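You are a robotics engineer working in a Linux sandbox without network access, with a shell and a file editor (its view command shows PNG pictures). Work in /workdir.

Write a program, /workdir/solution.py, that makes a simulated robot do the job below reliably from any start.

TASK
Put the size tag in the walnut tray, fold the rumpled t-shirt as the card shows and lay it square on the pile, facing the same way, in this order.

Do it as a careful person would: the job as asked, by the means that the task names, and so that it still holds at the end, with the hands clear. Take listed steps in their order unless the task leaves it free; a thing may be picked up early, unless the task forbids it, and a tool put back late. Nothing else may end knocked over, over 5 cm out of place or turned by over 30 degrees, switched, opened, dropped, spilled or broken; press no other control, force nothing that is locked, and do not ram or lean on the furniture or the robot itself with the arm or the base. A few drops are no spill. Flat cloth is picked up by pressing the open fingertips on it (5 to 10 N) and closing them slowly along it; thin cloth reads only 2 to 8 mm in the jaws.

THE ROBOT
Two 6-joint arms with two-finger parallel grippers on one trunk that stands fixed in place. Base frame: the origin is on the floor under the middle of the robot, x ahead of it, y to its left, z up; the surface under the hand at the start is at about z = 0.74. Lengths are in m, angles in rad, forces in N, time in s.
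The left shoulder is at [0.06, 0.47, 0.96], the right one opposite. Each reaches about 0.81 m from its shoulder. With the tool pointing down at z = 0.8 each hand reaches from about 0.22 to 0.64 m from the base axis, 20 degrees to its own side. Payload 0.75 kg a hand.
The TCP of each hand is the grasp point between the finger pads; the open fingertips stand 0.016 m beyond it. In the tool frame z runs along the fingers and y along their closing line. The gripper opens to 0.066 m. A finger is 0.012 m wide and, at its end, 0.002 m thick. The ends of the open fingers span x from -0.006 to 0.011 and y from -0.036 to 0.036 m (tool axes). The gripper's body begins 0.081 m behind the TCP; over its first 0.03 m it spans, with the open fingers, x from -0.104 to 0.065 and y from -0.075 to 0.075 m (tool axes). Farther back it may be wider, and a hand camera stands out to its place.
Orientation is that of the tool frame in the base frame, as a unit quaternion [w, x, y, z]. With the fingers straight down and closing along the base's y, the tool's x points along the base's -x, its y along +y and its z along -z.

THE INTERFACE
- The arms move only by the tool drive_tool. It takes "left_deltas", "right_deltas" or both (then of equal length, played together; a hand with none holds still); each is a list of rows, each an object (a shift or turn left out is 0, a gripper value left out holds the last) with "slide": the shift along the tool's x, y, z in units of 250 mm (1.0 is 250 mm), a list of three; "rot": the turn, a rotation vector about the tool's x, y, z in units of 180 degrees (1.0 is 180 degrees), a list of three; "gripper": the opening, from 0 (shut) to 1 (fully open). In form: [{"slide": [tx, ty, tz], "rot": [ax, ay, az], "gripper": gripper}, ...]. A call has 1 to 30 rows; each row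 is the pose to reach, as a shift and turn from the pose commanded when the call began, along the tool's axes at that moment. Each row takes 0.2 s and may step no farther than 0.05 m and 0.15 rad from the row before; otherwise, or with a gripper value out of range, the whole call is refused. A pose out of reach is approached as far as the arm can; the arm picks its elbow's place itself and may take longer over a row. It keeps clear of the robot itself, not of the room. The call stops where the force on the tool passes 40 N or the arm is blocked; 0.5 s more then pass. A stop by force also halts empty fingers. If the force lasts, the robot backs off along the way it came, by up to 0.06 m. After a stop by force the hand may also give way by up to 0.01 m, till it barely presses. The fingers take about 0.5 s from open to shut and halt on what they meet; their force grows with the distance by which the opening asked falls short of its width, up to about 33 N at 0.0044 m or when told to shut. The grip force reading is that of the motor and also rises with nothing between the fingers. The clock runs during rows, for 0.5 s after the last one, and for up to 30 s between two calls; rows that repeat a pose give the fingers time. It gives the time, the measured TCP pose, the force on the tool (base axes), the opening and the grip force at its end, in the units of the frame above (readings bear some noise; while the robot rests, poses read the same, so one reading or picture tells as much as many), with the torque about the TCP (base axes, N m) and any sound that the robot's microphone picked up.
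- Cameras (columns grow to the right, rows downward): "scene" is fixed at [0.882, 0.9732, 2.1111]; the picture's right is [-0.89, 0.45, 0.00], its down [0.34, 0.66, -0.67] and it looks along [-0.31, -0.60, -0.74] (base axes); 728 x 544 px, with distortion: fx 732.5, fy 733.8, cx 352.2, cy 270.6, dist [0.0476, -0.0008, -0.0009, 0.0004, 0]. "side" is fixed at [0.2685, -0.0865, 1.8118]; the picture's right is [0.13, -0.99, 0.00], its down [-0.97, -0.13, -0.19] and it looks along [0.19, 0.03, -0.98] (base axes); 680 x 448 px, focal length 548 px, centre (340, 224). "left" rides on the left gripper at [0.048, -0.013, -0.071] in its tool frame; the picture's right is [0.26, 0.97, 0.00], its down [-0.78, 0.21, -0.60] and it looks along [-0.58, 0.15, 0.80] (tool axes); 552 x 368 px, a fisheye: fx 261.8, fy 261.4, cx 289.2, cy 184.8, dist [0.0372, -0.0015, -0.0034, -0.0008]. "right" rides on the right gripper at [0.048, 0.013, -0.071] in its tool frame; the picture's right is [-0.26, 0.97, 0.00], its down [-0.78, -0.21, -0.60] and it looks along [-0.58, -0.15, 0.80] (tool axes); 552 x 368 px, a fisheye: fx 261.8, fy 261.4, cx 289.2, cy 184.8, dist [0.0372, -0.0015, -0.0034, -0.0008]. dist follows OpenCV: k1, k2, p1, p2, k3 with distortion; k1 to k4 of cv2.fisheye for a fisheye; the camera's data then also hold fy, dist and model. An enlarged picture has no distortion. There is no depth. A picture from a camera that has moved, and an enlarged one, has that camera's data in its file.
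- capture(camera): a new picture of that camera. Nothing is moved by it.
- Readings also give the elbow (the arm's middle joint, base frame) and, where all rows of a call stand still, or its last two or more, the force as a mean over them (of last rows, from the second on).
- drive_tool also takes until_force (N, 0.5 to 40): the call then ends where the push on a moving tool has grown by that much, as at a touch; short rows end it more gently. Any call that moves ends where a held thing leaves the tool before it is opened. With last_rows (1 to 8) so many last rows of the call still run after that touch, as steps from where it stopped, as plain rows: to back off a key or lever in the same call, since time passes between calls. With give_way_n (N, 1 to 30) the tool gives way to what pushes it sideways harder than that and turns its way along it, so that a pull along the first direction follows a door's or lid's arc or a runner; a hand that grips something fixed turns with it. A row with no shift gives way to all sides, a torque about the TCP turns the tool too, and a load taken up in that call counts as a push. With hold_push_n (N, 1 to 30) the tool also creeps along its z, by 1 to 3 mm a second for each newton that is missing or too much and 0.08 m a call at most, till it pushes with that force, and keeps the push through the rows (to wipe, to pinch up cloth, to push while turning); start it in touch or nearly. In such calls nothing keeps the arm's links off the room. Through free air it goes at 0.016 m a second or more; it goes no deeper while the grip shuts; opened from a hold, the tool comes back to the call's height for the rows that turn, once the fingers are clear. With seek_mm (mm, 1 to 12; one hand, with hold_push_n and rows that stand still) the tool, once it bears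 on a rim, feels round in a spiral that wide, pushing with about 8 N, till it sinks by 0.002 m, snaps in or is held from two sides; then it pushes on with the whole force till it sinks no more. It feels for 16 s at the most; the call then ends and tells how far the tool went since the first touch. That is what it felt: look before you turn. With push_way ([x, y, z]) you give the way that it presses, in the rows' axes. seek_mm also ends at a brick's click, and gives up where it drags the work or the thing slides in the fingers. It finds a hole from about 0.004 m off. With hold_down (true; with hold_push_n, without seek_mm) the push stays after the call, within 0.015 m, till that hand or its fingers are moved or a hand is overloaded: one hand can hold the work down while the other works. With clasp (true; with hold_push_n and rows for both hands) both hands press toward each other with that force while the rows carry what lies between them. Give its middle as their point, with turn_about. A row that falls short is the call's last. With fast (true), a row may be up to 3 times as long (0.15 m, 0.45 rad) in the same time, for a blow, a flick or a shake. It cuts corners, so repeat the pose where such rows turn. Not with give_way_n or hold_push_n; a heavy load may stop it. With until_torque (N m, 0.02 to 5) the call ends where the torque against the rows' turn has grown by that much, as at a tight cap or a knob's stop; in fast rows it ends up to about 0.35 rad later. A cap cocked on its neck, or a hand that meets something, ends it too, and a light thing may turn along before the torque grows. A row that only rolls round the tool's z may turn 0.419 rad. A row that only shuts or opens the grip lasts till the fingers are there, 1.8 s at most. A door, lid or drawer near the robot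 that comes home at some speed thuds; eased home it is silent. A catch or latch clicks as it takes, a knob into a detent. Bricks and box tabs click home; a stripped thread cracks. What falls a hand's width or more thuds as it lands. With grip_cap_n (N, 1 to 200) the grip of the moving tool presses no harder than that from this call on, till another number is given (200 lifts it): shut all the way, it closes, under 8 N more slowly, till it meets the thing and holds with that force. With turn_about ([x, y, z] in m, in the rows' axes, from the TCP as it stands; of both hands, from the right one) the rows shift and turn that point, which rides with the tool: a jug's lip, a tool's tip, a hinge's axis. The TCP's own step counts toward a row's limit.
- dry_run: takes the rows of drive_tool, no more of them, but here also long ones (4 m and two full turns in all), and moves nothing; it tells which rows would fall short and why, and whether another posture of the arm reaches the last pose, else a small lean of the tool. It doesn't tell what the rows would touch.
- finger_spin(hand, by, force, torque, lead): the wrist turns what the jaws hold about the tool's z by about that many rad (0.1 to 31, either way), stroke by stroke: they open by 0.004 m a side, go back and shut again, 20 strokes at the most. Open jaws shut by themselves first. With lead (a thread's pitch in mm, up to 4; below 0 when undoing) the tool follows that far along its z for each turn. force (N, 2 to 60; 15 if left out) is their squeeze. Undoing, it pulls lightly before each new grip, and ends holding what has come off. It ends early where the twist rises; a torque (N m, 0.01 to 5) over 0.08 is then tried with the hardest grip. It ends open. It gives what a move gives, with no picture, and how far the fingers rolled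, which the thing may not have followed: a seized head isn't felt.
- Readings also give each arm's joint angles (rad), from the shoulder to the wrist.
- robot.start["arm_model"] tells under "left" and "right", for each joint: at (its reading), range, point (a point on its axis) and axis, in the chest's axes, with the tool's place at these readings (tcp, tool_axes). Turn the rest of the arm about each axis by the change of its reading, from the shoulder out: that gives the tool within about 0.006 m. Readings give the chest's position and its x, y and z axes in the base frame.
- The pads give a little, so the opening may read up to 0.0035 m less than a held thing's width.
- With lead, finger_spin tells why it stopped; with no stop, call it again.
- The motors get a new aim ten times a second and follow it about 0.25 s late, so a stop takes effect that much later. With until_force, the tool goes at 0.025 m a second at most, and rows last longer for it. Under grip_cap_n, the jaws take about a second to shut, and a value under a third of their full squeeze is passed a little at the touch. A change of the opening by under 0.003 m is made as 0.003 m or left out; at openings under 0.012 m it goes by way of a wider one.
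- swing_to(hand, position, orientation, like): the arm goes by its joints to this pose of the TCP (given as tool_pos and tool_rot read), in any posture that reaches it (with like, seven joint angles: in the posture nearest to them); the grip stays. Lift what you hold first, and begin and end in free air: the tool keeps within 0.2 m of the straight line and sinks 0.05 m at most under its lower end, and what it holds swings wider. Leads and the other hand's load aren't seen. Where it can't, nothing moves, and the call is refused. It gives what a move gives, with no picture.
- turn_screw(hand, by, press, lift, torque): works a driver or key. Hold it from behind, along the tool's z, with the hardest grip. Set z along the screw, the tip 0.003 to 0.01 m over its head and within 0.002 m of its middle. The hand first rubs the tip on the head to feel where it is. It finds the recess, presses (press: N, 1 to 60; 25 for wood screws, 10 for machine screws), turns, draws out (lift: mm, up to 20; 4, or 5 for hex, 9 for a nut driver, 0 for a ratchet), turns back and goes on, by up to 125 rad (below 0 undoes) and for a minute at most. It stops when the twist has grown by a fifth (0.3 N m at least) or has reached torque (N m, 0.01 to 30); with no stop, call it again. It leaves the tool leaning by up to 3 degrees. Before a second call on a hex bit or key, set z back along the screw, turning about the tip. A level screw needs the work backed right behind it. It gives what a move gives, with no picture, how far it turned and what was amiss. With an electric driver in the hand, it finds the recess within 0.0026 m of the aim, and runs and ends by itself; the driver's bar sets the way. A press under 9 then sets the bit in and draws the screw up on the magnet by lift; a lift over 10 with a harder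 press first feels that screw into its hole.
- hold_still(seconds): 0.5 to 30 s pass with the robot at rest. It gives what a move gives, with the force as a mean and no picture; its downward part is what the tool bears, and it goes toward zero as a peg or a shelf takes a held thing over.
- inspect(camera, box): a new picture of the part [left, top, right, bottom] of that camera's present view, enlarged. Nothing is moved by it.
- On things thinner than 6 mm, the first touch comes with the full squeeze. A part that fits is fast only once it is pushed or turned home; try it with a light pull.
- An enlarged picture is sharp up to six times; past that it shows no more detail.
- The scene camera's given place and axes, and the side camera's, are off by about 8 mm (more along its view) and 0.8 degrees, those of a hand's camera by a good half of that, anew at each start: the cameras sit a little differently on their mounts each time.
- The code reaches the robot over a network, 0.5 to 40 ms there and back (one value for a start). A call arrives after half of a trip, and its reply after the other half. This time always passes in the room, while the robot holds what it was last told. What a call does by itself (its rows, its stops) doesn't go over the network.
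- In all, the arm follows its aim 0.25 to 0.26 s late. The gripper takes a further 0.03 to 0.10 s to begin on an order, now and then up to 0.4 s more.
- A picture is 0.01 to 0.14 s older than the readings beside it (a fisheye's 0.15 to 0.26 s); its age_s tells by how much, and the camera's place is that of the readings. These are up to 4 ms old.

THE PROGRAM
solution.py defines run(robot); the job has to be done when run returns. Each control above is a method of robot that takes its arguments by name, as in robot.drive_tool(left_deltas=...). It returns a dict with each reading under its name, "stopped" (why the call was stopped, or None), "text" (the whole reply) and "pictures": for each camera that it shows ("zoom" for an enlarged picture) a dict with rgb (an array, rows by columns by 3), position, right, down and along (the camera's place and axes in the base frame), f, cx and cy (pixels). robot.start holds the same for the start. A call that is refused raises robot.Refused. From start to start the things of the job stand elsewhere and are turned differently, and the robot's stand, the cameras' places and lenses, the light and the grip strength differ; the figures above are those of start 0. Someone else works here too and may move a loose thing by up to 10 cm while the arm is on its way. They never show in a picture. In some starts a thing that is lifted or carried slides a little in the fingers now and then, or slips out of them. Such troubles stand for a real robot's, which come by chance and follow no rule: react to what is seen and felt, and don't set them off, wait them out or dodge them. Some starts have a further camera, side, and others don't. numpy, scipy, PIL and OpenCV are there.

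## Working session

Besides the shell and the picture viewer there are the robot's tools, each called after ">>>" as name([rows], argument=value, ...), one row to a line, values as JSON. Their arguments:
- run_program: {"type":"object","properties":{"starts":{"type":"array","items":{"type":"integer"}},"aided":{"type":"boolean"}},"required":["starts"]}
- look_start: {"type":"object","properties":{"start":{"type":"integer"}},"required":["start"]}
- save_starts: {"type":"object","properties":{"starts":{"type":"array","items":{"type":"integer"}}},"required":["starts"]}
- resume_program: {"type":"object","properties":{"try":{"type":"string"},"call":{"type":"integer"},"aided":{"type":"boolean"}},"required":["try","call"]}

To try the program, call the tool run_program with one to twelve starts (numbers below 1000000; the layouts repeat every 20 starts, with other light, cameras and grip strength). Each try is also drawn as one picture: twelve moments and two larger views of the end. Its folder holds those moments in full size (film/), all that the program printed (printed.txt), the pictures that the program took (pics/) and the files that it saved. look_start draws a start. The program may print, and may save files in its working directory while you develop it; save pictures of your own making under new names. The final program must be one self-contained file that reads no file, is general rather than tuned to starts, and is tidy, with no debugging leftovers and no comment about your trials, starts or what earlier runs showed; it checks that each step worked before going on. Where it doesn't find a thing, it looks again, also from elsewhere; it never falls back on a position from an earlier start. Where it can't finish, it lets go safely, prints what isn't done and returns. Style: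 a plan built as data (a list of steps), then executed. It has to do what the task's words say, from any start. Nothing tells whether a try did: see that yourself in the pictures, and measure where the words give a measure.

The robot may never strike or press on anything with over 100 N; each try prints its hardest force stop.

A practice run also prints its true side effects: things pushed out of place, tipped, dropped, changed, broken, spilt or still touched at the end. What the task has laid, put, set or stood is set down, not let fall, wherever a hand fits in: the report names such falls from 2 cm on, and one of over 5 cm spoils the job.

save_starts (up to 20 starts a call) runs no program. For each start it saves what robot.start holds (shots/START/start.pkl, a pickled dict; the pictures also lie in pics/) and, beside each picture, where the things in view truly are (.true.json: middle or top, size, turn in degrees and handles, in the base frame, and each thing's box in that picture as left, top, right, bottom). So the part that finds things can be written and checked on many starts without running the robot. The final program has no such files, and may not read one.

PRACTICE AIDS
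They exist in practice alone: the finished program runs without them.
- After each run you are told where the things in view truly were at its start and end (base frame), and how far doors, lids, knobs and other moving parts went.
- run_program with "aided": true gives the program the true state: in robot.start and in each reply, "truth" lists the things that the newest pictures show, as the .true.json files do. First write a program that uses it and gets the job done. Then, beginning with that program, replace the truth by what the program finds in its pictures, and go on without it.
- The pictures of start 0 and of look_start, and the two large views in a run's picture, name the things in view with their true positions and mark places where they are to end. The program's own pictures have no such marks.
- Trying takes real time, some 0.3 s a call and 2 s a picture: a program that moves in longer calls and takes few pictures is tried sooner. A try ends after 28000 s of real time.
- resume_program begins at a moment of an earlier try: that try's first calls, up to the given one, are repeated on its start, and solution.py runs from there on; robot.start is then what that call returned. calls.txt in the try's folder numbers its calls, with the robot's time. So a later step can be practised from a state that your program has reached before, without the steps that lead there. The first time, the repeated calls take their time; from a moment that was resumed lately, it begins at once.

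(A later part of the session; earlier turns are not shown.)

```bash
cd /workdir/dev; cat parts/60_things.py parts/55_scene.py
```

```text
# ---------------------------------------------------------------- the tag and the tray

CARRYING = TABLE + 0.145


def grasps(body, hand, box, z, grip):
    """Poses that close across a box, for each lean and either way round, and their cost: infinite where they don't fit."""
    flip, lean = (a.ravel() for a in np.meshgrid((0, np.pi), np.arange(-0.7, 0.75, 0.1)))
    bearing = body.arms[hand].bearing(box.middle)
    swing = wrap(box.angle + flip - bearing)
    poses = level(box.middle, z, bearing + swing, lean)
    fits = body.fits(hand, poses, grip) & body.arms[hand].reaches(shifted(poses, -0.012 * UP)) & (np.abs(swing) < 2.4)
    return poses, np.where(fits, np.abs(lean) + 0.15 * np.abs(swing), np.inf)


def transfer(body, hand, start, start_z, goals, goal_z, grip):
    """The best poses for taking a box and putting it at one of some goals, and that goal; or None."""
    takes, effort = grasps(body, hand, start, start_z, grip)
    best = (np.inf, None)
    for goal in goals:
        puts, cost = grasps(body, hand, goal, goal_z, grip)
        i = (cost + effort).argmin()
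        if (cost + effort)[i] < best[0]:
            best = ((cost + effort)[i], (takes[i], puts[i], goal))
    return best[1]


def tag_transfer(scene, hand, tag, goals):
    return transfer(scene.body, hand, tag, scene.support(tag.middle) + 0.003, goals, scene.support(goals[0].middle) + 0.001, 1.0)


def in_tray(scene):
    return [scene.tag.moved(scene.tray.middle, scene.tray.angle + k * np.pi / 2) for k in range(4)]


def hand_for_tray(scene, tag):
    return next((hand for hand in HANDS if tag_transfer(scene, hand, tag, in_tray(scene))), None)


def carry_tag(scene, hand, goals):
    body = scene.body
    take, _, _ = tag_transfer(scene, hand, scene.tag, goals)
    body.alone(hand, backed(take, 0.1), 1.0)
    tag = scene.tag_in([body.view(hand)], scene.tag.middle, 0.05)
    TRACE("see", "hover", tag)
    if tag and not tag.near(scene.tag, 0.02, 0.3, np.pi):
        raise Failed("the size tag has been moved")
    take, put, goal = tag_transfer(scene, hand, tag or scene.tag, goals) or tag_transfer(scene, hand, scene.tag, goals)
    scene.tag_set_down = False
    if not (body.arrive(hand, take) and body.set_grip([hand], 0.0) and 0.012 < body.opening(hand) < 0.046):
        body.let_go([hand], 1.0)
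        raise Failed("the size tag was missed")
    TRACE("took", hand, body.opening(hand), body.pose(hand) - take)
    scene.tag = goal
    held = body.move({hand: [raised(take, CARRYING), raised(put, CARRYING)]}, step=0.04) and body.opening(hand) > 0.012
    if body.opening(hand) > 0.012:
        scene.tag_set_down = body.arrive(hand, put) and held and body.opening(hand) > 0.012
    TRACE("put", hand, body.opening(hand), body.pose(hand) - put, body.state[hand + "_force"])
    body.let_go([hand], 0.9)


def free_spots(scene):
    """Places and headings for the tag on the bare table between the arms, the best first."""
    grid = Grid((0.28, 0.58), (-0.24, 0.24), 0.01)
    gaps = [grid.distance(grid.filled(scene.heap)), scene.pile.distance(grid.xy), scene.tray.distance(grid.xy), grid.xy[..., 0] - scene.edge]
    far = np.max([np.linalg.norm(grid.xy - arm.shoulder[:2], axis=2) for arm in scene.body.arms.values()], axis=0)
    spots = []
    for angle in np.arange(0, np.pi, np.pi / 6):
        rim = np.vstack([Box((0, 0), angle, size).rim() for size in (TAG_SIZE, (0.02, 0.09))])
        room = grid.read(np.min(gaps, axis=0), grid.xy[:, :, None] + rim).min(-1)
        good = (room > 0.004) & (far < 0.7)
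        spots += [(cost, xy, angle) for cost, xy in zip((np.maximum(far, 0.6) - 3 * np.minimum(room, 0.025))[good], grid.xy[good])]
    return [Box(xy, angle, TAG_SIZE) for _, xy, angle in sorted(spots, key=lambda spot: spot[0])]


def pass_tag(scene):
    """Where no hand reaches both the tag and the tray, one lays the tag out for the other."""
    if hand_for_tray(scene, scene.tag):
        return
    hand = "left" if scene.tag.middle[1] > 0 else "right"
    for spot in free_spots(scene)[:600]:
        goals = [spot, spot.moved(spot.middle, spot.angle + np.pi)]
        if tag_transfer(scene, hand, scene.tag, goals) and hand_for_tray(scene, spot):
            TRACE("spot", spot)
            return carry_tag(scene, hand, goals)
    raise Failed("there is no free spot for the size tag")


def tag_within_reach(scene):
    scene.see_tag()
    return hand_for_tray(scene, scene.tag) is not None


def stow_tag(scene):
    hand = hand_for_tray(scene, scene.tag)
    if hand is None:
        raise Failed("the size tag lies out of reach")
    carry_tag(scene, hand, in_tray(scene))


def tag_stowed(scene):
    views = scene.close_up(scene.tray.middle, TRAY_RIM)
    scene.see_tray(views)
    scene.see_tag(views)
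    return scene.tag_set_down and scene.tray.distance(scene.tag.rim()).max() < -0.002


def slide_tray(scene, goal):
    """Takes the tray by a wall that the tag leaves free, and slides it over the table."""
    body, tray = scene.body, scene.tray
    options = []
    for angle in tray.angle + np.arange(4) * np.pi / 2:
        wall = Box(tray.middle + (TRAY_SIZE[0] / 2 - 0.004) * way(angle + np.pi / 2), angle, (0.02, 0.04))
        poses = transfer(body, "left", wall, TRAY_FLOOR + 0.004, [wall.moved(wall.middle + goal - tray.middle)], TRAY_FLOOR + 0.004, 0.45)
        if poses:
            options.append((max(0.035 - scene.tag.distance(wall.middle), 0) + 0.01 * np.linalg.norm(poses[0][4:]), poses))
    if not options:
        raise Failed("the tray lies out of reach")
    take, put, _ = min(options, key=lambda option: option[0])[1]
    body.alone("left", shifted(take, 0.12 * UP), 0.45)
    if body.arrive("left", take) and body.set_grip(["left"], 0.0) and 0.002 < body.opening("left") < 0.014:
        TRACE("took", "tray", body.opening("left"), body.pose("left") - take)
        body.move({"left": [body.aim("left") + put - take]}, step=0.025)
        scene.tag, scene.tray = scene.tag.moved(scene.tag.middle + goal - tray.middle), tray.moved(goal)
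    TRACE("put", "tray", body.opening("left"), body.pose("left") - put, body.state["left_force"])
    body.let_go(["left"], 0.45)


def tray_in_way(scene):
    """How far the tray reaches into the place where the shirt is folded."""
    return max(scene.middle() + 0.245, 0.29) - scene.tray.rim()[:, 1].min()


def move_tray_aside(scene):
    if tray_in_way(scene) > 0:
        scene.homes.setdefault("tray", scene.tray)
        x, y = scene.tray.middle
        slide_tray(scene, vec(np.clip(x, 0.38, 0.5), min(y + tray_in_way(scene) + 0.025, scene.left_end - 0.07)))


def tray_aside(scene):
    if "tray" in scene.homes:
        scene.see_tray()
    return tray_in_way(scene) < 0.005


def move_tray_back(scene):
    if "tray" in scene.homes:
        views = scene.close_up(scene.tray.middle, TRAY_RIM)
        scene.see_tray(views)
        scene.tag = scene.tag_in(views, scene.tray.middle, 0.05) or scene.tag
        slide_tray(scene, scene.homes["tray"].middle)


def tray_back(scene):
    scene.see_tray()
    return scene.tray.near(scene.homes.get("tray", scene.tray), 0.025, 0.35)


# ---------------------------------------------------------------- the pile


# Where two fingertips push the pile: which way, how far behind its middle, and how sharply it can then be steered (rad/m).
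Face = namedtuple("Face", "angle depth steering")
FACES = [Face(k * np.pi / 2, depth, 4.0) for k, depth in enumerate((0.113, 0.096, 0.127, 0.092))]
FACES += [Face(-0.62, 0.11, 1.5), Face(np.pi - 0.56, 0.126, 0.5)]


def stroke(start, face, length, spin, bow=0.0):
    """Rows of the pile's place and heading while it is pushed along like a cart."""
    parts = np.linspace(0, 1, 13)
    turns = start[2] + spin * parts + bow * np.sin(np.pi * parts)
    steps = way(face.angle + (turns[1:] + turns[:-1]) / 2).T * length / 12
    return np.c_[start[:2] + np.cumsum(np.vstack([(0, 0), steps]), axis=0), turns]


def strokes_to(start, goal):
    """The faces from which the pile can be steered towards a goal, each with its stroke."""
    shift = goal[:2] - start[:2]
    for face, slack in product(FACES, (-0.15, -0.07, 0, 0.07, 0.15)):
        forward = shift @ way(start[2] + face.angle)
        if forward > 0.008:
            most = face.steering * forward
            spin = np.clip(wrap(goal[2] + slack - start[2]), -most, most)
            aside = wrap(heading(shift) - start[2] - face.angle - spin / 2)
            bow = np.clip(aside * np.pi / 2, *vec(-1, 1) * (most - abs(spin)) / np.pi)
            chord = stroke(start, face, 1, spin, bow)[-1, :2] - start[:2]
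            yield face, stroke(start, face, shift @ chord / (chord @ chord), spin, bow)


def routes(start, goal, edge):
    """Ways of getting the pile nearer a goal in one stroke or two, the best first."""

    def miss(row):
        turned, too_far = abs(wrap(row[2] - goal[2])), max(row[0] - goal[0], 0)
        return np.linalg.norm(row[:2] - goal[:2]) + too_far + 0.1 * turned + 0.2 * max(turned - 0.2, 0)

    def cost(route):
        track = np.vstack([rows for _, rows in route])
        astray = np.abs(track[:, :2] - (start + goal)[:2] / 2) - np.abs(start - goal)[:2] / 2
        overhang = min(edge + 0.105, start[0]) - track[:, 0].min()
        effort = 0.008 * np.abs(np.diff(track[:, 2])).sum() + 0.018 * len(route)
        return miss(track[-1]) + max(astray.max() - 0.025, 0) + 4 * max(overhang, 0) + effort

    firsts = product(FACES, np.arange(0.04, 0.25, 0.03), (-0.7, 0, 0.7))
    firsts = [(face, stroke(start, face, length, part * face.steering * length)) for face, length, part in firsts]
    found = [[push] for push in firsts + list(strokes_to(start, goal))]
    found += [[first, last] for first in firsts for last in strokes_to(first[1][-1], goal)]
    return sorted((route for route in found if miss(route[-1][1][-1]) < miss(start)), key=cost)


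def pushing_poses(body, face, rows, leans):
    """A hand that can make a stroke with its open fingertips low against the pile, and its poses; or None."""
    facings = rows[:, 2] + face.angle
    places = rows[:, :2] - face.depth * way(facings).T
    for hand, flip in product(HANDS[::-1], (0, 1)):
        bearing = body.arms[hand].bearing(places[0])
        yaws = facings - facings[0] + bearing + wrap(facings[0] + flip * np.pi - bearing)
        poses = np.vstack([level(places, TABLE + 0.008, yaws, lean * (1 - 2 * flip)) for lean in leans])
        good = (body.fits(hand, poses, 1.0) & body.arms[hand].reaches(shifted(poses, -0.008 * UP))).reshape(len(leans), -1)
        if good.any(0).all():
            poses = poses[good.argmax(0) * len(rows) + np.arange(len(rows))]
            start = body.eased(hand, shifted(poses[0], at(-0.04 * way(facings[0]), 0.011)), 1.0)
            if start is not None:
                return hand, np.vstack([start, (start + poses[0]) / 2, poses])
    return None


def first_stroke(scene, goal, lean):
    """How the best route begins that the hands can follow, with reach to spare for its second stroke."""
    body, pile = scene.body, scene.pile
    found, tried = routes(at(pile.middle, pile.angle), at(goal.middle, goal.angle), scene.edge), {}

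    def poses_for(push, least):
        if (id(push), least) not in tried:
            tried[id(push), least] = pushing_poses(body, *push, sorted(np.arange(least, 0.8, 0.05), key=lambda other: abs(other - lean)))
        return tried[id(push), least]

    for least, route in product((lean - 0.35, lean - 0.7), found):
        if poses_for(route[0], least) and all(poses_for(push, least + 0.15) for push in route[1:]):
            TRACE("push", poses_for(route[0], least)[0], pile, [(FACES.index(face), rows[-1]) for face, rows in route], "goal", goal, *poses_for(route[0], least)[1][[2, -1]], len(tried))
            return route[0] + poses_for(route[0], least)
    raise Failed("the pile lies out of reach")


def push_pile(scene, goal, lean):
    """Pushes the pile one stroke nearer a goal. Fingers that lean keep clear of a shirt on top."""
    body = scene.body
    body.room.pop("pile", None)
    face, rows, hand, poses = first_stroke(scene, goal, lean)
    body.alone(hand, raised(poses[0], CARRYING), 1.0)
    if body.arrive(hand, poses[0]) and all(body.skim(hand, part) for part in np.split(poses[1:], [1, 2, 4, 7, 10])):
        done = -1
    else:
        done = np.linalg.norm(poses[2:, :2] - body.pose(hand)[:2], axis=1).argmin()
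    scene.pile = scene.pile.moved(rows[done, :2], rows[done, 2])
    TRACE("pushed", body.pose(hand) - poses[-1], body.state[hand + "_force"])
    away = shifted(body.aim(hand), at(-0.035 * way(scene.pile.angle + face.angle), 0.005))
    body.move({hand: [away, raised(away, CARRYING)]})


def stretch_to(scene, pile):
    """How far the left hand has to reach to lay the shirt on the pile there."""
    return np.linalg.norm(pile.world(-0.094, -0.115) - scene.body.arms["left"].shoulder[:2])


def laying_place(scene):
    """Where both hands can lay the shirt on the pile, as far as may be from the shirt."""
    places = (Box((max(0.405, scene.edge + 0.11), y), -0.3, PILE_SIZE) for y in np.arange(-0.2, 0.1, 0.002))
    return next(place for place in places if stretch_to(scene, place) < 0.705)


def fetch_pile(scene):
    if "pile" not in scene.homes:
        scene.see_pile()
        scene.homes["pile"] = scene.pile
    push_pile(scene, laying_place(scene), 0.2)


def pile_fetched(scene):
    scene.see_pile()
    pile, place = scene.pile, laying_place(scene)
    if stretch_to(scene, pile) > 0.728 or pile.middle[0] > place.middle[0] + 0.025 or not pile.near(place, 0.065, 0.48):
        return False
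    frame = scene.shirt and scene.shirt.frame
    return not frame or pinch_poses(scene.body, seam_spots(frame, SECOND_SIDE, (-0.034, -0.187)), TABLE, 0.72) is not None


def return_pile(scene):
    if "pile" in scene.homes:
        push_pile(scene, scene.homes["pile"], 0.42)


def pile_back(scene):
    scene.see_pile()
    return scene.pile.near(scene.homes.get("pile", scene.pile), 0.026, 0.3)


# ---------------------------------------------------------------- keeping track


class Scene:
    """Where things were last seen, and the ways of looking again."""

    def __init__(self, body):
        self.body, self.eyes, self.surveys = body, None, 0
        self.edge = self.left_end = self.card = None
        self.tag = self.tray = self.pile = self.heap = self.shirt = None
        self.tag_set_down, self.homes = False, {}
        self.under_print, self.print_height = Box((-PILE_NECK, 0), 0), PILE_TOP

    def views(self, stations):
        """A picture from each of some poses, given by hand."""
        body, views = self.body, []
        for poses in stations:
            ways = {h: [poses.get(h, mirrored(h, *PARKED))] for h in HANDS}
            if not body.move(ways, 1.0, rest=1):
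                body.move(ways, 1.0, rest=1)
            body.realign()
            views += [body.view(hand) for hand in poses]
        TRACE("views", views)
        return views

    def both(self, rows, y=0.0):
        return self.views([{hand: mirrored(hand, *row, y) for hand in HANDS} for row in rows])

    def overhead(self, y):
        near = sum(self.body.aim(hand)[0] for hand in HANDS) < 0.8
        return self.both(OVERHEAD if near else OVERHEAD[::-1], y)

    def close_up(self, xy, z):
        """Two pictures of a place, as steeply as the nearer hand can take them."""
        hand = "left" if xy[1] > 0 else "right"
        bearing, stations = self.body.arms[hand].bearing(xy), []
        tilts = np.array(sorted(np.arange(-0.5, 0.9, 0.05), key=abs))[:, None]
        for yaw in bearing + np.sign(self.body.aim(hand)[3] - bearing + 1e-9) * vec(0.9, -0.7):
            places = xy - 0.25 * np.sin(tilts) * way(bearing) + 0.03 * way(yaw)
            poses = np.c_[places, z + 0.25 * np.cos(tilts), yaw + 0 * tilts, tilts * way(bearing) - 0.25 * way(yaw)]
            stations.append({hand: poses[self.body.fits(hand, poses, 1.0).argmax()]})
        return self.views(stations)

    def chart(self, views, z, xy=None, radius=0.2):
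        """The views laid on the plane at height z: about one place, or over all of the table."""
        grid = Grid((0.12, 0.95), (-0.72, 0.6), 0.003) if xy is None else Grid.around(xy, radius)
        return Chart(grid, views, self.eyes, z)

    def survey(self):
        """Calibrates the arms and finds all things; each time from a little elsewhere."""
        views = self.both(SURVEY, (0.0, -0.04, 0.04)[self.surveys % 3])
        self.surveys += 1
        self.eyes = {hand: Eye([view for view in views if view.hand == hand]) for hand in HANDS}
        calibrate(views, {hand: eye.field for hand, eye in self.eyes.items()})
        chart = self.chart(views, TABLE + 0.002)
        (self.edge, self.left_end), self.card = find_table(chart), find_card(chart)
        if self.card:
            for height in (0.05, 0.12, 0.19, 0.265):
                back = 0.56 * (height - 0.05)
                tier = Box(self.card.world(back / 2, 0), self.card.angle, (0.2 - back, max(self.card.size[1], 0.43)))
                self.body.room["card", height] = (tier, TABLE + height)
        self.put("pile", find_pile(self.chart(views, PILE_TOP - 0.017)), PILE_TOP)
        self.put("tray", find_tray(self.chart(views, TRAY_RIM - 0.004)), TRAY_RIM)
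        if self.pile and self.tray:
            heap = chart.grid.blobs(chart.footprint & (self.pile.distance(chart.grid.xy) > 0.015), 0.005)
            if heap:
                self.heap = chart.grid.outline(heap[0])
                self.body.room["heap"] = (Box(chart.grid.xy[heap[0]].mean(0), 0, (0.11, 0.11)), TABLE + 0.1)
            self.tag = self.tag_in(views)
        TRACE("survey", self.edge, self.left_end, self.card, self.pile, self.tray, self.tag)

    def put(self, name, box, top):
        setattr(self, name, box)
        if box:
            self.body.room[name] = (box, top)

    def support(self, xy):
        """The height of what a small thing at this place rests on."""
        return PILE_TOP if self.pile.distance(xy) < 0 else TRAY_FLOOR if self.tray.distance(xy) < 0 else TABLE

    def tag_in(self, views, xy=None, radius=0.12):
        if xy is None:
            chart = self.chart(views, PILE_TOP + TAG_HEIGHT)
            tag = find_tag(chart, self.pile.distance(chart.grid.xy) < 0)
            chart = self.chart(views, TABLE + TAG_HEIGHT)
            tag = tag or find_tag(chart, chart.grid.xy[..., 0] > self.edge)
            return tag and self.tag_in(views, tag.middle, 0.04)
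        chart = self.chart(views, self.support(xy) + TAG_HEIGHT, xy, radius + 0.07)
        tag = find_tag(chart, np.linalg.norm(chart.grid.xy - xy, axis=2) < radius)
        return self.tag_in(views, tag.middle, 0.03) if tag and radius > 0.05 else tag

    def see_tag(self, views=None):
        """Looks for the tag where it should be, and then everywhere."""
        tag = self.tag_in(views or self.close_up(self.tag.middle, self.support(self.tag.middle)), self.tag.middle)
        if tag is None:
            views = self.both(SURVEY)
            self.see_tray(views)
            tag = self.tag_in(views)
        if tag is None:
            raise Failed("the size tag is not to be seen")
        self.tag = tag
        TRACE("see", "tag", tag)

    def see_tray(self, views=None):
        """Looks for the tray where it should be, and then everywhere."""
        views = views or self.close_up(self.tray.middle, TRAY_RIM)
        tray = find_tray(self.chart(views, TRAY_RIM - 0.004, self.tray.middle, 0.25))
        tray = tray or find_tray(self.chart(self.both(SURVEY), TRAY_RIM - 0.004))
        if tray is None:
            raise Failed("the tray is not to be seen")
        self.put("tray", Box(tray.middle, self.tray.angle + wrap(tray.angle - self.tray.angle, np.pi / 2), TRAY_SIZE), TRAY_RIM)
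        TRACE("see", "tray", self.tray)

    def on_pile(self, views, z, margin):
        """The shirt that lies uppermost on the pile or within a margin of it, or None."""
        chart = self.chart(views, z, self.pile.middle, 0.16 + margin)
        gaps = self.pile.distance(chart.grid.xy)
        blobs = chart.grid.blobs(chart.grid.opened(chart.cloth & (gaps < margin), 0.002), 0.015)
        return Shirt(chart, max(blobs, key=lambda blob: (blob & (gaps < 0)).sum())) if blobs else None

    def see_pile(self, views=None):
        """Finds the pile by the print on top of it: where it should be, and then farther off."""
        for margin in (0.06, 0.14):
            top = self.on_pile(views or self.close_up(self.pile.middle, self.print_height), self.print_height, margin)
            if top and top.frame and abs(wrap(top.frame.angle - self.pile.angle, np.pi)) < 0.8:
                pile = Box(top.frame.world(*self.under_print.middle), top.frame.angle + self.under_print.angle, PILE_SIZE)
                TRACE("see", "pile", pile, round(top.match, 2))
                return self.put("pile", pile, self.print_height)
            views = self.both(SURVEY) if margin < 0.1 else None
        raise Failed("the pile is not to be seen")

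    def see_shirt(self, y):
        """Finds the largest piece of cloth beside the pile, and gives the views."""
        for shift in (0.0, -0.08, 0.08):
            views = self.overhead(y + shift)
            chart = Chart(Grid((0.14, 0.82), (y - 0.42, y + 0.42)), views, self.eyes, TABLE + 0.005)
            beside = self.pile.distance(chart.grid.xy) > 0.012
            blobs = chart.grid.blobs(chart.grid.opened(chart.cloth & beside, 0.002), 0.012)
            if blobs:
                self.shirt = Shirt(chart, blobs[0])
                TRACE("see", "shirt", self.shirt)
                return views
        raise Failed("the shirt is not to be seen")

    def middle(self):
        """The y about which the shirt is spread."""
        return float(np.clip(self.homes.get("pile", self.pile).rim()[:, 1].max() + 0.22, 0.0, 0.06))

    def farthest(self, y):
        """How far ahead cloth can be laid about this y."""
        if self.card is None:
            return 0.69
        foot = self.card.world(-0.1, vec(-0.5, 0.5) * max(self.card.size[1], 0.43))
        return min(0.69, np.interp([y - 0.15, y + 0.15], foot[:, 1], foot[:, 0]).min() - 0.02)
```

```bash
cd /workdir/dev; cat bench.py; cat hemstat.py; cat pushstat.py; cat brief.sh; cat exp025.py
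```

```text
"""dev wrapper: runs core.run with logging, saved views and (when aided) truth beside the estimates"""
import os, pickle, time, copy, traceback, builtins, numpy as np, cv2
import core as C
from devkit import log, Spy, startno
class S: cap=3600; step='start'; n=0; r=None; scene=None
def short(t):
    if t is None: return None
    if 'own_corners' in t: return f"own {t['own_corners']} neck {t['neck']} top {t['top_z']} corners {t['corners']}"
    return f"{t['centre']} yaw {t['yaw']} tilt {t.get('tilt')}"
def pack(v):
    w=copy.copy(v); w.rgb=cv2.imencode('.jpg',v.rgb,[cv2.IMWRITE_JPEG_QUALITY,96,cv2.IMWRITE_JPEG_SAMPLING_FACTOR,cv2.IMWRITE_JPEG_SAMPLING_FACTOR_444])[1]; return w
def trace(*a):
    T=S.r.T
    if a[0]=='views':
        if a[1]:
            S.n+=1; S.last=f'v{S.n:02d}_{S.step}'
            if S.step=='survey': S.pending=(S.last,a[1])
            else: pickle.dump(([pack(v) for v in a[1]],dict(T)),open(S.last+'.pkl','wb'))
        return
    if a[0]=='survey': pickle.dump(([pack(v) for v in S.pending[1]],dict(T)),open(S.pending[0]+'.pkl','wb'))
    if a[0]=='step':
        S.step=a[1]
        if time.time()-S.T0>S.cap: raise TimeoutError('capped')
    if a[0]=='see':
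        names={'tag':['size tag'],'hover':['size tag'],'tray':['walnut tray','size tag'],'pile':['top','bottom'],'shirt':['shirt'],'laid':['shirt','top']}[a[1]]
        log(*a,S.last,'| truth',*[short(T.get(n)) for n in names]); return
    log(*a)
def bench(robot,setup=None):
    T0=time.time(); S.T0=T0; S.r=Spy(robot); C.TRACE=trace; C.print=lambda *a:(log('PRINT',*a),builtins.print(*a))
    try:
        if setup: setup(startno())
        C.run(S.r)
    except Exception: log('CRASH',traceback.format_exc()); builtins.print('CRASH')
    log('real',round(time.time()-T0))
import re,glob,sys,numpy as np,core as C
from dig import clean
for r in sys.argv[1:]:
  for d in sorted(glob.glob(f'/workdir/runs/{r}_start*')):
    st=None; hem=None; P=[]
    for l in open(d+'/log.txt'):
        if l.startswith('step'): st=l.split()[1]; P=[]
        if l.startswith('pinch'): P.append({h[0]:round(float(v)*1000,1) for h,v in re.findall(r"'(\w+)': \(([\d.]+),",l)})
        if l.startswith('see shirt') and 'None' not in l.split('|')[0] and 'narrow' not in l:
            v=[float(x) for x in re.findall(r'-?\d*\.\d+|-?\d+',clean(l.split('|')[0]).split(' v')[0])]
            own=np.array(eval(re.search(r'own (\[\[.*?\]\])',l)[1]))[:,:2]; F=C.Box(v[2:4],np.radians(v[4])); loc=F.local(own[:2]); loc=loc[np.argsort(loc[:,1])]
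            if st=='hem': hem=(v,loc)
            if st=='side' and hem:
                print(d[14:].replace('_start',' '),'hem %4.0f sl %5.2f'%(hem[0][5]*1e3,hem[0][6]),'corners',(hem[1]*1e3).round().astype(int).ravel(),'R',[p['r'] for p in P if 'r' in p],'L',[p['l'] for p in P if 'l' in p],'-> %4.0f sl %5.2f'%(v[5]*1e3,v[6]),(loc*1e3).round().astype(int).ravel())
import re,glob,sys,numpy as np
from dig import clean
rows=[]
for r in sys.argv[1:]:
  for d in sorted(glob.glob(f'/workdir/runs/{r}_start*')):
    try: L=open(d+'/log.txt').read().split('\n')
    except: continue
    st=None; cur=None; last=None
    for l in L:
        if l.startswith('step'): st=l.split()[1]
        if l.startswith('see pile'):
            t=[float(v) for v in re.findall(r'-?\d*\.\d+|-?\d+',clean(l.split('| truth')[1].replace('yaw','').split('own')[0]).replace('tilt','T'))]
            tt=clean(l.split('| truth')[1]); tt=re.sub(r'tilt \d+','',tt.replace('yaw',''))
            t=[float(v) for v in re.findall(r'-?\d*\.\d+|-?\d+',tt)]
            s=[float(v) for v in re.findall(r'-?\d*\.\d+|-?\d+',clean(l.split('| truth')[0]))]
            if cur and len(t)>=8 and last is not None:
                sh=np.array(t[4:6])-t[:2]-(np.array(last[4:6])-last[:2])
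                print(d[14:].replace('_start',' '),st,cur['h'][0],'f',cur['f'],'len %.2f'%np.hypot(cur['e'][0]-cur['s'][0],cur['e'][1]-cur['s'][1]),'spin %4.0f'%(np.degrees(cur['e'][2])-cur['s'][2]),'err %4.0f %4.0f %4.0f'%((s[0]-cur['e'][0])*1e3,(s[1]-cur['e'][1])*1e3,s[2]-np.degrees(cur['e'][2])),'shear %3.0f %3.0f'%tuple(sh*1e3),'dz',cur.get('dz'),'stops',cur['n'])
            cur=None; last=t if len(t)>=8 else None
        if l.startswith('push '):
            c=clean(l.split('goal')[0]).split(); v=[float(x+'0' if x.endswith('.') else x) for x in c[2:]]
            cur=dict(h=c[1],s=v[:3],f=int(v[3]),e=v[4:7],n=0)
        if l.startswith('pushed') and cur: cur['dz']=round(float(re.search(r'\[(.*?)\]',l)[1].replace(',',' ').split()[2])*1000)
        if l.startswith('  STOP') and cur: cur['n']+=1
python3 dig.py "$@" | sed -E 's/lifted True [^d]*//g; s/ T top [.0-9]*//g; s/v([0-9]+)_[a-z]+/v\1/g; s/shirt \./\./g; s/None None//g; s/<STOPPED drive_tool [0-9.]* stopped in (row [0-9]+) \((.)[a-z]* hand\)[^>]*>/<\2 \1>/g; s/skim //g'
import sys; sys.path.insert(0,'/workdir/dev')
import numpy as np, core as C, cv2, pickle
from core import *
from bench import bench, S, log
def zoom(name,xy,cams=('side','scene'),half=0.2):
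    for cam in cams:
        P=S.r.start.get('pictures',{}).get(cam)
        if P is None: continue
        d=np.r_[xy,0.8]-P['position']; z=d@P['along']; u,v=P['cx']+P['f']*(d@P['right'])/z,P['cy']+P['f']*(d@P['down'])/z; r=P['f']*half/z; H,W=P['rgb'].shape[:2]
        try: Z=S.r.inspect(camera=cam,box=[int(max(u-r,0)),int(max(v-r,0)),int(min(u+r,W)),int(min(v+r,H))])['pictures']['zoom']
        except Exception as e: log('nozoom',repr(e)[:200]); continue
        Z=dict(Z); Z['rgb']=cv2.imencode('.jpg',Z['rgb'],[cv2.IMWRITE_JPEG_QUALITY,92])[1]; pickle.dump((Z,dict(S.r.T)),open(f'z_{name}_{cam}.pkl','wb'))
def course(td,ht,wt,slack,skew):
    first=[(td+0.09,0.36),(td+0.07,0.31),(td,0.245),(wt,ht)]; arc=[]
    hinge,end=vec(wt,0.0),vec(0.068,0.028); a1=heading(end-hinge); r1=np.linalg.norm(end-hinge)
    for f in (0.15,0.4,0.6,0.8,1): arc.append(tuple(hinge+(ht+f*(r1-ht)-slack*np.sin(np.pi*f))*way(np.pi/2+f*(a1-np.pi/2))))
    return first+arc,[skew]*4+[skew*0.8,skew*0.4,0,0,0]
def setup(k):
    rng=np.random.default_rng(k); old=C.drape; C.BEARING[0]=0.007; N=8
    cols=[rng.permutation(np.linspace(a,b,N)) for a,b in ((-0.05,0.0),(0.145,0.195),(-0.125,-0.085),(0,0.04),(-0.01,0.03))]
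    def drape(body,end,line,toward,crs,z=TABLE,**kw):
        ok=old(body,end,line,toward,crs,z,**kw)
        if crs is not C.LAST_FOLD: return ok
        base={h:body.aim(h) for h in HANDS}; mid=end-0.068*toward; zoom('lay0',mid)
        for i,p in enumerate(list(zip(*cols))+[(-0.025,0.172,-0.1,0.02,0.008)]):
            pts,sk=course(*p); pts=[(0.068,0.08),(0.02,0.2),(0.04,0.375)]+pts; sk=[0,0,0]+sk
            W={h:[raised(shifted(base[h],(w-0.068+(s if h=='left' else 0))*toward),z+up) for (w,up),s in zip(pts,sk)] for h in HANDS}
            try: ok=body.move(W,step=0.04)
            except Failed as e: log('FAILED',e); continue
            if not ok: body.move({h:W[h][-4:] for h in HANDS},step=0.04)
            log('variant',i+1,*np.round(p,4),ok,*[body.opening(h) for h in HANDS],body.state['clock']); zoom(f'lay{i+1}',mid,('side',) if i%3 else ('side','scene'))
        return ok
    C.drape=drape
    oldslide=C.slide_pile
    def slide(scene,goal,top):
        C.BEARING[0]=(0.004,0.007,0.010)[(k+(top>PILE_TOP+0.01))%3]; log('bearing',C.BEARING[0]); S.z=getattr(S,'z',0)+1
        if top>PILE_TOP+0.01: zoom(f'before{S.z}',scene.pile.middle)
        oldslide(scene,goal,top)
    C.slide_pile=slide
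    oldpark=C.park
    def park(scene): oldpark(scene); scene.views([{'right':pose_at((0.33,-0.1),1.05,0.3)}]); zoom('end',scene.pile.middle)
    C.PLAN[-1]=C.PLAN[-1]._replace(action=park)
def run(robot): bench(robot,setup)
```

```bash
cd /workdir/dev; python3 hemstat.py 025 026 027 028
```

```text
025 121 hem -205 sl -0.02 corners [  -9 -149    0  151] R [5.2] L [7.8] -> -204 sl -0.02 [-10 -63   8 160]
025 123 hem -197 sl  0.00 corners [ -23 -158  -46  130] R [6.2] L [6.7] -> -199 sl -0.03 [-36 -44   4 167]
025 124 hem -194 sl  0.06 corners [  11 -171  -26  128] R [5.9] L [5.6] -> -194 sl  0.04 [-10 -18  37 140]
025 127 hem -204 sl  0.03 corners [ -32 -138   -3  141] R [6.2] L [4.8] -> -205 sl  0.00 [-36 -71  -7 161]
025 128 hem -195 sl  0.02 corners [   0 -171   11  140] R [6.4] L [6.3] -> -196 sl  0.04 [-19 -17  21 142]
025 130 hem -200 sl  0.02 corners [ -14 -138  -62  134] R [6.0] L [6.2] -> -201 sl  0.02 [ -8 -27  12 158]
025 131 hem -204 sl  0.03 corners [ -39 -153   18  128] R [5.7] L [4.3] -> -208 sl  0.03 [-45 -77  -2 129]
025 132 hem -207 sl  0.05 corners [ -45 -142  -28  139] R [6.1] L [5.0] -> -211 sl -0.01 [-30 -74  -2 140]
025 133 hem -203 sl -6.00 corners [ -59 -118  -52  126] R [3.9, 4.4] L [4.8] -> -210 sl -0.06 [-57 -87 -17 107]
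025 134 hem -205 sl -0.04 corners [  -8 -125  -46  171] R [5.3] L [4.8] -> -206 sl -0.10 [-13 -71 -18 147]
025 138 hem -206 sl -0.01 corners [ -60 -121  -24  148] R [4.8] L [4.0] -> -221 sl -0.12 [-64 -95 -46  68]
025 139 hem -193 sl -0.05 corners [ -61 -160  -41  143] R [5.4] L [7.2] -> -198 sl  0.04 [-30 -22  23 158]
026 140 hem -206 sl  0.01 corners [  -3 -153  -40  133] R [5.8] L [4.3] -> -205 sl -0.02 [ -6 -51 -11 150]
026 142 hem -198 sl  0.04 corners [ -11 -119  -14  113] R [4.8] L [4.4] -> -216 sl -0.08 [-11 -78 -15  36]
026 144 hem -202 sl  0.02 corners [ -11 -139   -2  140] R [6.0] L [6.7] -> -208 sl  0.01 [ -5 -84   3 149]
026 145 hem -208 sl  0.02 corners [ -28 -158  -14  133] R [4.6] L [4.8] -> -210 sl  0.03 [-31 -37   4 150]
026 148 hem -196 sl  0.03 corners [ -49 -128  -36  104] R [8.6] L [7.7] -> -197 sl  0.01 [-26 -71  34 134]
026 149 hem -207 sl  0.01 corners [ -77 -112  -46  139] R [3.9, 3.6, 3.9] L [7.0] -> -218 sl -0.00 [-81 -72 -26 115]
026 150 hem -206 sl  0.02 corners [ -59 -149  -20  126] R [6.0] L [4.1] -> -213 sl  0.04 [-56 -38  -4 149]
026 151 hem -198 sl  0.02 corners [   7 -154   -9  129] R [3.7, 5.3] L [4.3] -> -199 sl -0.02 [ 13 -73  14 111]
026 156 hem -193 sl -0.10 corners [ -91 -101 -197  132] R [3.1, 3.4, 3.1] L [3.4, 6.1] -> -211 sl -0.11 [-100   56 -138  181]
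026 157 hem -206 sl -0.15 corners [ -71  -77 -242  131] R [3.4, 4.2] L [7.0] -> -222 sl -0.28 [ -69   37 -139  150]
026 157 hem -196 sl  0.08 corners [ -38 -141   -4  138] R [6.7] L [7.0] -> -209 sl  0.02 [-19 -58   4 162]
026 158 hem -205 sl -0.06 corners [ -23 -143   -1  153] R [6.2] L [8.4] -> -207 sl -0.03 [-28 -90 -13 165]
026 159 hem -206 sl -0.02 corners [ -14 -155  -33  145] R [5.9] L [6.1] -> -215 sl -0.07 [-18 -35 -23 116]
027 160 hem -201 sl -0.01 corners [ -57 -151  -24  109] R [4.2] L [3.4, 7.5] -> -217 sl -0.03 [-61  -9 -21  64]
027 162 hem -208 sl  0.01 corners [ -51 -144  -65  151] R [4.3] L [3.8, 3.2, 4.1] -> -223 sl  0.09 [-52 -31 -33  45]
027 164 hem -205 sl -0.02 corners [ -24 -146  -71  101] R [5.5] L [5.5] -> -210 sl  0.03 [-33 -20  15 130]
027 165 hem -205 sl  0.05 corners [ -40 -156   -6  134] R [4.8] L [3.3, 4.8] -> -220 sl  0.02 [-27 -21  -7 144]
027 168 hem -207 sl -0.01 corners [ -78 -119  -99  125] R [3.8, 4.8] L [6.0] -> -227 sl -0.22 [-143   40 -138  196]
027 170 hem -194 sl -0.01 corners [  14 -136  -27  144] R [6.4] L [6.9] -> -196 sl -0.02 [ -4 -40  20 166]
027 171 hem -201 sl  0.07 corners [ -72 -142   18  129] R [4.4] L [4.0] -> -211 sl -0.01 [-36 -53 -12 120]
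027 172 hem -199 sl  0.01 corners [ -24 -149   11  140] R [6.1] L [6.7] -> -204 sl  0.01 [  1 -26  19 149]
027 176 hem -206 sl  0.01 corners [   3 -150  -30  141] R [5.5] L [6.0] -> -211 sl -0.02 [ -3 -53 -12 108]
027 177 hem -218 sl  0.08 corners [ -67 -158  -57  107] R [4.6] L [7.7] -> -231 sl -0.04 [-61  -3 -24  90]
027 177 hem -222 sl  0.07 corners [ -94 -127 -121  114] R [4.4] L [6.4] -> -234 sl -0.02 [-62 -46 -66  73]
027 178 hem -197 sl  0.04 corners [ -17 -148  -11  132] R [5.9] L [6.8] -> -200 sl  0.04 [ -6 -65  30 147]
027 179 hem -206 sl  0.02 corners [-100 -159  -17  135] R [2.9, 4.8] L [6.7] -> -226 sl -0.12 [-183   -2 -161  122]
028 182 hem -205 sl  0.03 corners [ -58 -163  -20  141] R [8.4] L [6.3] -> -206 sl  0.07 [-36 -50  34 123]
028 184 hem -214 sl  0.06 corners [ -45 -120   -7  114] R [5.6] L [5.6] -> -226 sl -0.03 [-50 -77 -20  94]
028 185 hem -203 sl  0.01 corners [ -72 -122   -3  142] R [3.5, 3.5, 2.4] L [6.6] -> -233 sl -0.27 [-187   46 -163  192]
028 185 hem -209 sl  0.02 corners [ -64 -160  -86  141] R [3.4, 3.8, 0.0] L [3.5, 8.6] -> -207 sl -0.08 [ -47 -132  -90  148]
028 185 hem -209 sl  0.02 corners [ -64 -160  -86  141] R [3.7, 3.0, 3.0] L [5.1] -> -230 sl -0.13 [-124   48  -85  164]
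028 187 hem -191 sl  0.03 corners [ -29 -153  -42  131] R [6.2] L [5.0] -> -203 sl -0.02 [ -43 -102  -35  113]
028 188 hem -202 sl  0.09 corners [ -15 -175   25  132] R [4.0] L [6.1] -> -206 sl  0.04 [-24 -22  28 128]
028 189 hem -206 sl  0.00 corners [ -95 -149  -81  149] R [3.2, 3.2, 3.2] L [6.1] -> -231 sl -0.34 [-145   11 -178  185]
028 193 hem -209 sl -0.01 corners [ -17 -146  -35  162] R [5.8] L [6.5] -> -215 sl -0.04 [-23 -85 -16 157]
028 195 hem -214 sl  0.02 corners [ -57 -153  -77  154] R [3.4, 3.0, 3.0] L [4.2] -> -235 sl -0.19 [-41 -28 -62  61]
028 197 hem -200 sl  0.06 corners [ -13 -113  -51  135] R [5.4] L [4.0] -> -209 sl -0.04 [-15 -49   3  89]
028 198 hem -203 sl  0.03 corners [ -33 -143  -46  146] R [3.1, 2.7, 3.5] L [6.6] -> -208 sl  0.02 [ -23 -103    8  127]
028 199 hem -204 sl  0.01 corners [   5 -135   -2  163] R [4.1] L [7.4] -> -206 sl -0.02 [  11 -116   13  142]
```

```bash
cd /workdir/dev; cat pk.py | head -40; python3 pk.py 028 'lay$' 182 184 187 193 197 198 199; ls /workdir/runs/028_start182
```

```text
"""packets on the pile, in the top shirt's true frame, with its 18 x 22 outline"""
from sh2 import *
def looks(r,which):
    for f in files(r,which):
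        V,T=load(f)
        if 'shirt' in T and 'top' in T and np.linalg.norm(np.subtract(T['shirt']['centre'],T['top']['centre'])[:2])<0.09: yield f,V,T
def picture(r,V,T,cell=0.00095,z=0.80):
    B=C.Box(T['top']['centre'][:2],np.radians(T['top']['yaw']+90),(0.229,0.189)); g=C.Grid((-0.16,0.16),(-0.15,0.15),cell); g.xy=B.world(g.xy[...,0],g.xy[...,1])
    V=sorted(V,key=lambda v:-g.sample(v,v.rgb,z,eyes_of(r)[v.hand].field)[1][40:-40,40:-40].mean())[:1]
    im=np.ascontiguousarray(bright(flip(rgb_of(g,V,eyes_of(r),z)))); H,W=im.shape[:2]
    for a in (-0.11,0.11):
        for c in (-0.09,0,0.09): cv2.drawMarker(im,(int(W/2-c/cell),int(H/2-a/cell)),(255,60,60),0,9,1)
    return im,B
if __name__=='__main__':
    ims=[];lab=[]
    for k in sys.argv[3:]:
        r=f'{sys.argv[1]}_start{k}'
        for w in sys.argv[2].split(','):
            L=list(looks(r,[w.rstrip('$')]))
            if not L: continue
            f,V,T=L[-1 if w.endswith('$') else 0]; im,B=picture(r,V,T); ims.append(im); n=B.local(T['shirt']['neck'][:2])
            lab.append(f"{k} {os.path.basename(f)[1:-4]} z{T['shirt']['top_z']} n{n[0]*1000:.0f},{n[1]*1000:.0f}")
    montage(ims,4,'/workdir/v/a.png',lab)
calls.txt
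eyes.pk
film
film.png
log.txt
pics
printed.txt
solution.py
v01_survey.pkl
v02_pass.pkl
v03_stow.pkl
v04_spread.pkl
v05_spread.pkl
v06_spread.pkl
v07_spread.pkl
v08_spread.pkl
v09_spread.pkl
v10_hem.pkl
v11_side.pkl
v12_fetch.pkl
v13_fetch.pkl
v14_fetch.pkl
v15_lay.pkl
v16_lay.pkl
v17_lay.pkl
v18_pile.pkl
v19_tray.pkl
v20_park.pkl
z_end_scene.pkl
z_end_side.pkl
z_laid_scene.pkl
z_laid_side.pkl
```

View /workdir/v/a.png

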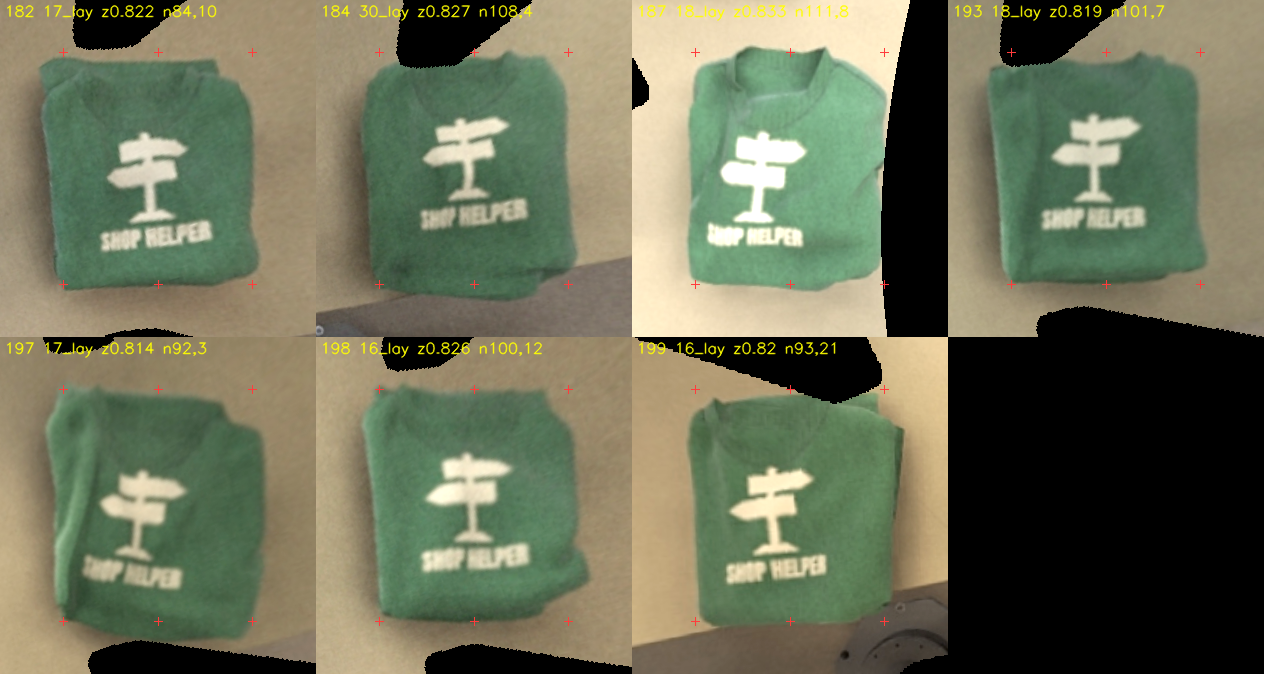

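```bash
cd /workdir/dev; python3 pushstat.py 028; for k in 182 184 187 188 190 193 197 198 199; do echo -n "$k: "; awk '/^step/{st=$2} /^push /{printf " | %s:", st} /^skim/{printf " %s", $2} /STOP/{if(st=="pile"||st=="fetch")printf " S"}' /workdir/runs/028_start$k/log.txt; echo; done
```

```text
028 182 fetch r f 3 len 0.04 spin   -0 err    0   -1    1 shear   0   0 dz -1 stops 0
028 182 fetch r f 1 len 0.22 spin  -46 err   -3    3    4 shear   2 -18 dz 7 stops 0
028 182 pile r f 3 len 0.19 spin   34 err   13    3   -1 shear   1  17 dz -6 stops 0
028 184 fetch r f 5 len 0.19 spin    4 err   -8    0    4 shear   5   3 dz 3 stops 0
028 184 fetch r f 1 len 0.12 spin  -16 err    0    5    3 shear  -2 -15 dz 0 stops 0
028 184 pile r f 3 len 0.13 spin   21 err   -3   13   -1 shear   2  25 dz 3 stops 0
028 184 pile r f 4 len 0.20 spin  -15 err    8    8   10 shear  -4  -4 dz -1 stops 0
028 187 fetch r f 5 len 0.07 spin   -0 err   22   -1    2 shear  10  -3 dz 11 stops 0
028 187 fetch r f 1 len 0.29 spin  -42 err   11   -5    3 shear  -3 -16 dz 4 stops 0
028 187 fetch r f 2 len 0.01 spin   -3 err   -7   -2    2 shear  -0   1 dz 2 stops 0
028 187 pile r f 3 len 0.30 spin   38 err   13    7    0 shear  -1  18 dz 1 stops 1
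028 187 pile r f 4 len 0.03 spin   -0 err   -1   -4    2 shear  -1   0 dz 1 stops 0
028 190 fetch r f 1 len 0.07 spin  -11 err   -5    0    3 shear  -5  -5 dz -2 stops 0
028 190 fetch r f 5 len 0.24 spin    2 err    2   -1   -1 shear  -1   1 dz 1 stops 0
028 190 pile r f 3 len 0.04 spin    0 err    0   -8   -2 shear   1   3 dz -3 stops 0
028 190 pile r f 4 len 0.26 spin    5 err  -11   17    0 shear -21  19 dz 15 stops 1
028 193 fetch r f 1 len 0.25 spin  -36 err   -7    8    4 shear  -1 -23 dz 7 stops 0
028 193 pile r f 3 len 0.26 spin   32 err    1    2   -2 shear   4  21 dz 6 stops 0
028 197 fetch r f 5 len 0.13 spin    3 err   -2   -1    3 shear   0  -5 dz 2 stops 0
028 197 fetch r f 1 len 0.26 spin  -10 err    2    1    2 shear   0  -6 dz -1 stops 0
028 197 pile r f 3 len 0.19 spin    0 err    0   31    1 shear  19  74 dz 14 stops 1
028 197 pile r f 3 len 0.04 spin    0 err    8   30    2 shear  -3   1 dz 15 stops 2
028 197 pile r f 3 len 0.04 spin    0 err    7   32    1 shear  -1  -1 dz 15 stops 1
028 197 pile r f 3 len 0.04 spin   -0 err    7   33    2 shear  -2  -1 dz 15 stops 1
028 197 pile r f 4 len 0.19 spin    0 err  -70  106    1 shear  -1   1 dz 5 stops 3
028 198 fetch r f 2 len 0.10 spin   16 err   -2    3    2 shear   0  -4 dz 2 stops 0
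028 198 fetch r f 1 len 0.27 spin   -6 err    6   -1    2 shear   0 -10 dz 0 stops 0
028 198 pile r f 3 len 0.10 spin  -16 err   -7   -3   -1 shear   1  11 dz -3 stops 0
028 198 pile r f 4 len 0.24 spin    3 err  -11   -5   -2 shear  -3   4 dz 1 stops 0
028 199 fetch r f 1 len 0.13 spin  -21 err   -6    7    4 shear  -4  -9 dz 0 stops 0
028 199 fetch r f 5 len 0.19 spin    1 err   -7    0    5 shear   2  -3 dz 1 stops 0
028 199 pile r f 3 len 0.29 spin   10 err  -13  145   11 shear   2  28 dz 13 stops 1
028 199 pile r f 0 len 0.10 spin    0 err   -2    4    2 shear  -7  -4 dz -4 stops 0
028 199 pile r f 3 len 0.16 spin  -14 err    6   -8    2 shear  -1  -9 dz 0 stops 0
182:  | fetch: 21 11 7 5 5 7 | fetch: 17 5 5 11 9 7 | pile: 24 9 -1 13 15 12
184:  | fetch: 22 6 1 17 3 6 | fetch: 19 10 9 8 8 8 | pile: 18 9 9 0 16 15 | pile: 19 13 9 5 8 8
187:  | fetch: 20 0 9 23 18 19 | fetch: 16 3 9 10 10 9 | fetch: 18 2 2 7 23 6 | pile: 13 5 4 11 12 16 S | pile: 18 11 8 7 7 8
188: 
190:  | fetch: 18 14 7 5 4 5 | fetch: 17 6 8 4 5 10 | pile: 15 4 6 7 19 8 | pile: 16 5 6 8 11 17 S
193:  | fetch: 20 14 7 4 6 9 | pile: 10 19 15 1 0 7
197:  | fetch: 19 1 4 10 8 10 | fetch: 18 13 8 6 9 7 | pile: 22 10 2 3 22 22 S | pile: 22 22 22 S S | pile: 22 22 S | pile: 22 22 S | pile: 18 15 12 S 12 S S
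198:  | fetch: 20 1 3 9 10 9 | fetch: 18 15 8 8 9 7 | pile: 24 15 2 7 9 10 | pile: 18 3 6 10 9 9
199:  | fetch: 20 13 8 3 4 5 | fetch: 20 1 2 9 11 9 | pile: 21 0 6 19 20 S | pile: 19 14 8 6 8 10 | pile: 16 2 5 10 10 10
```

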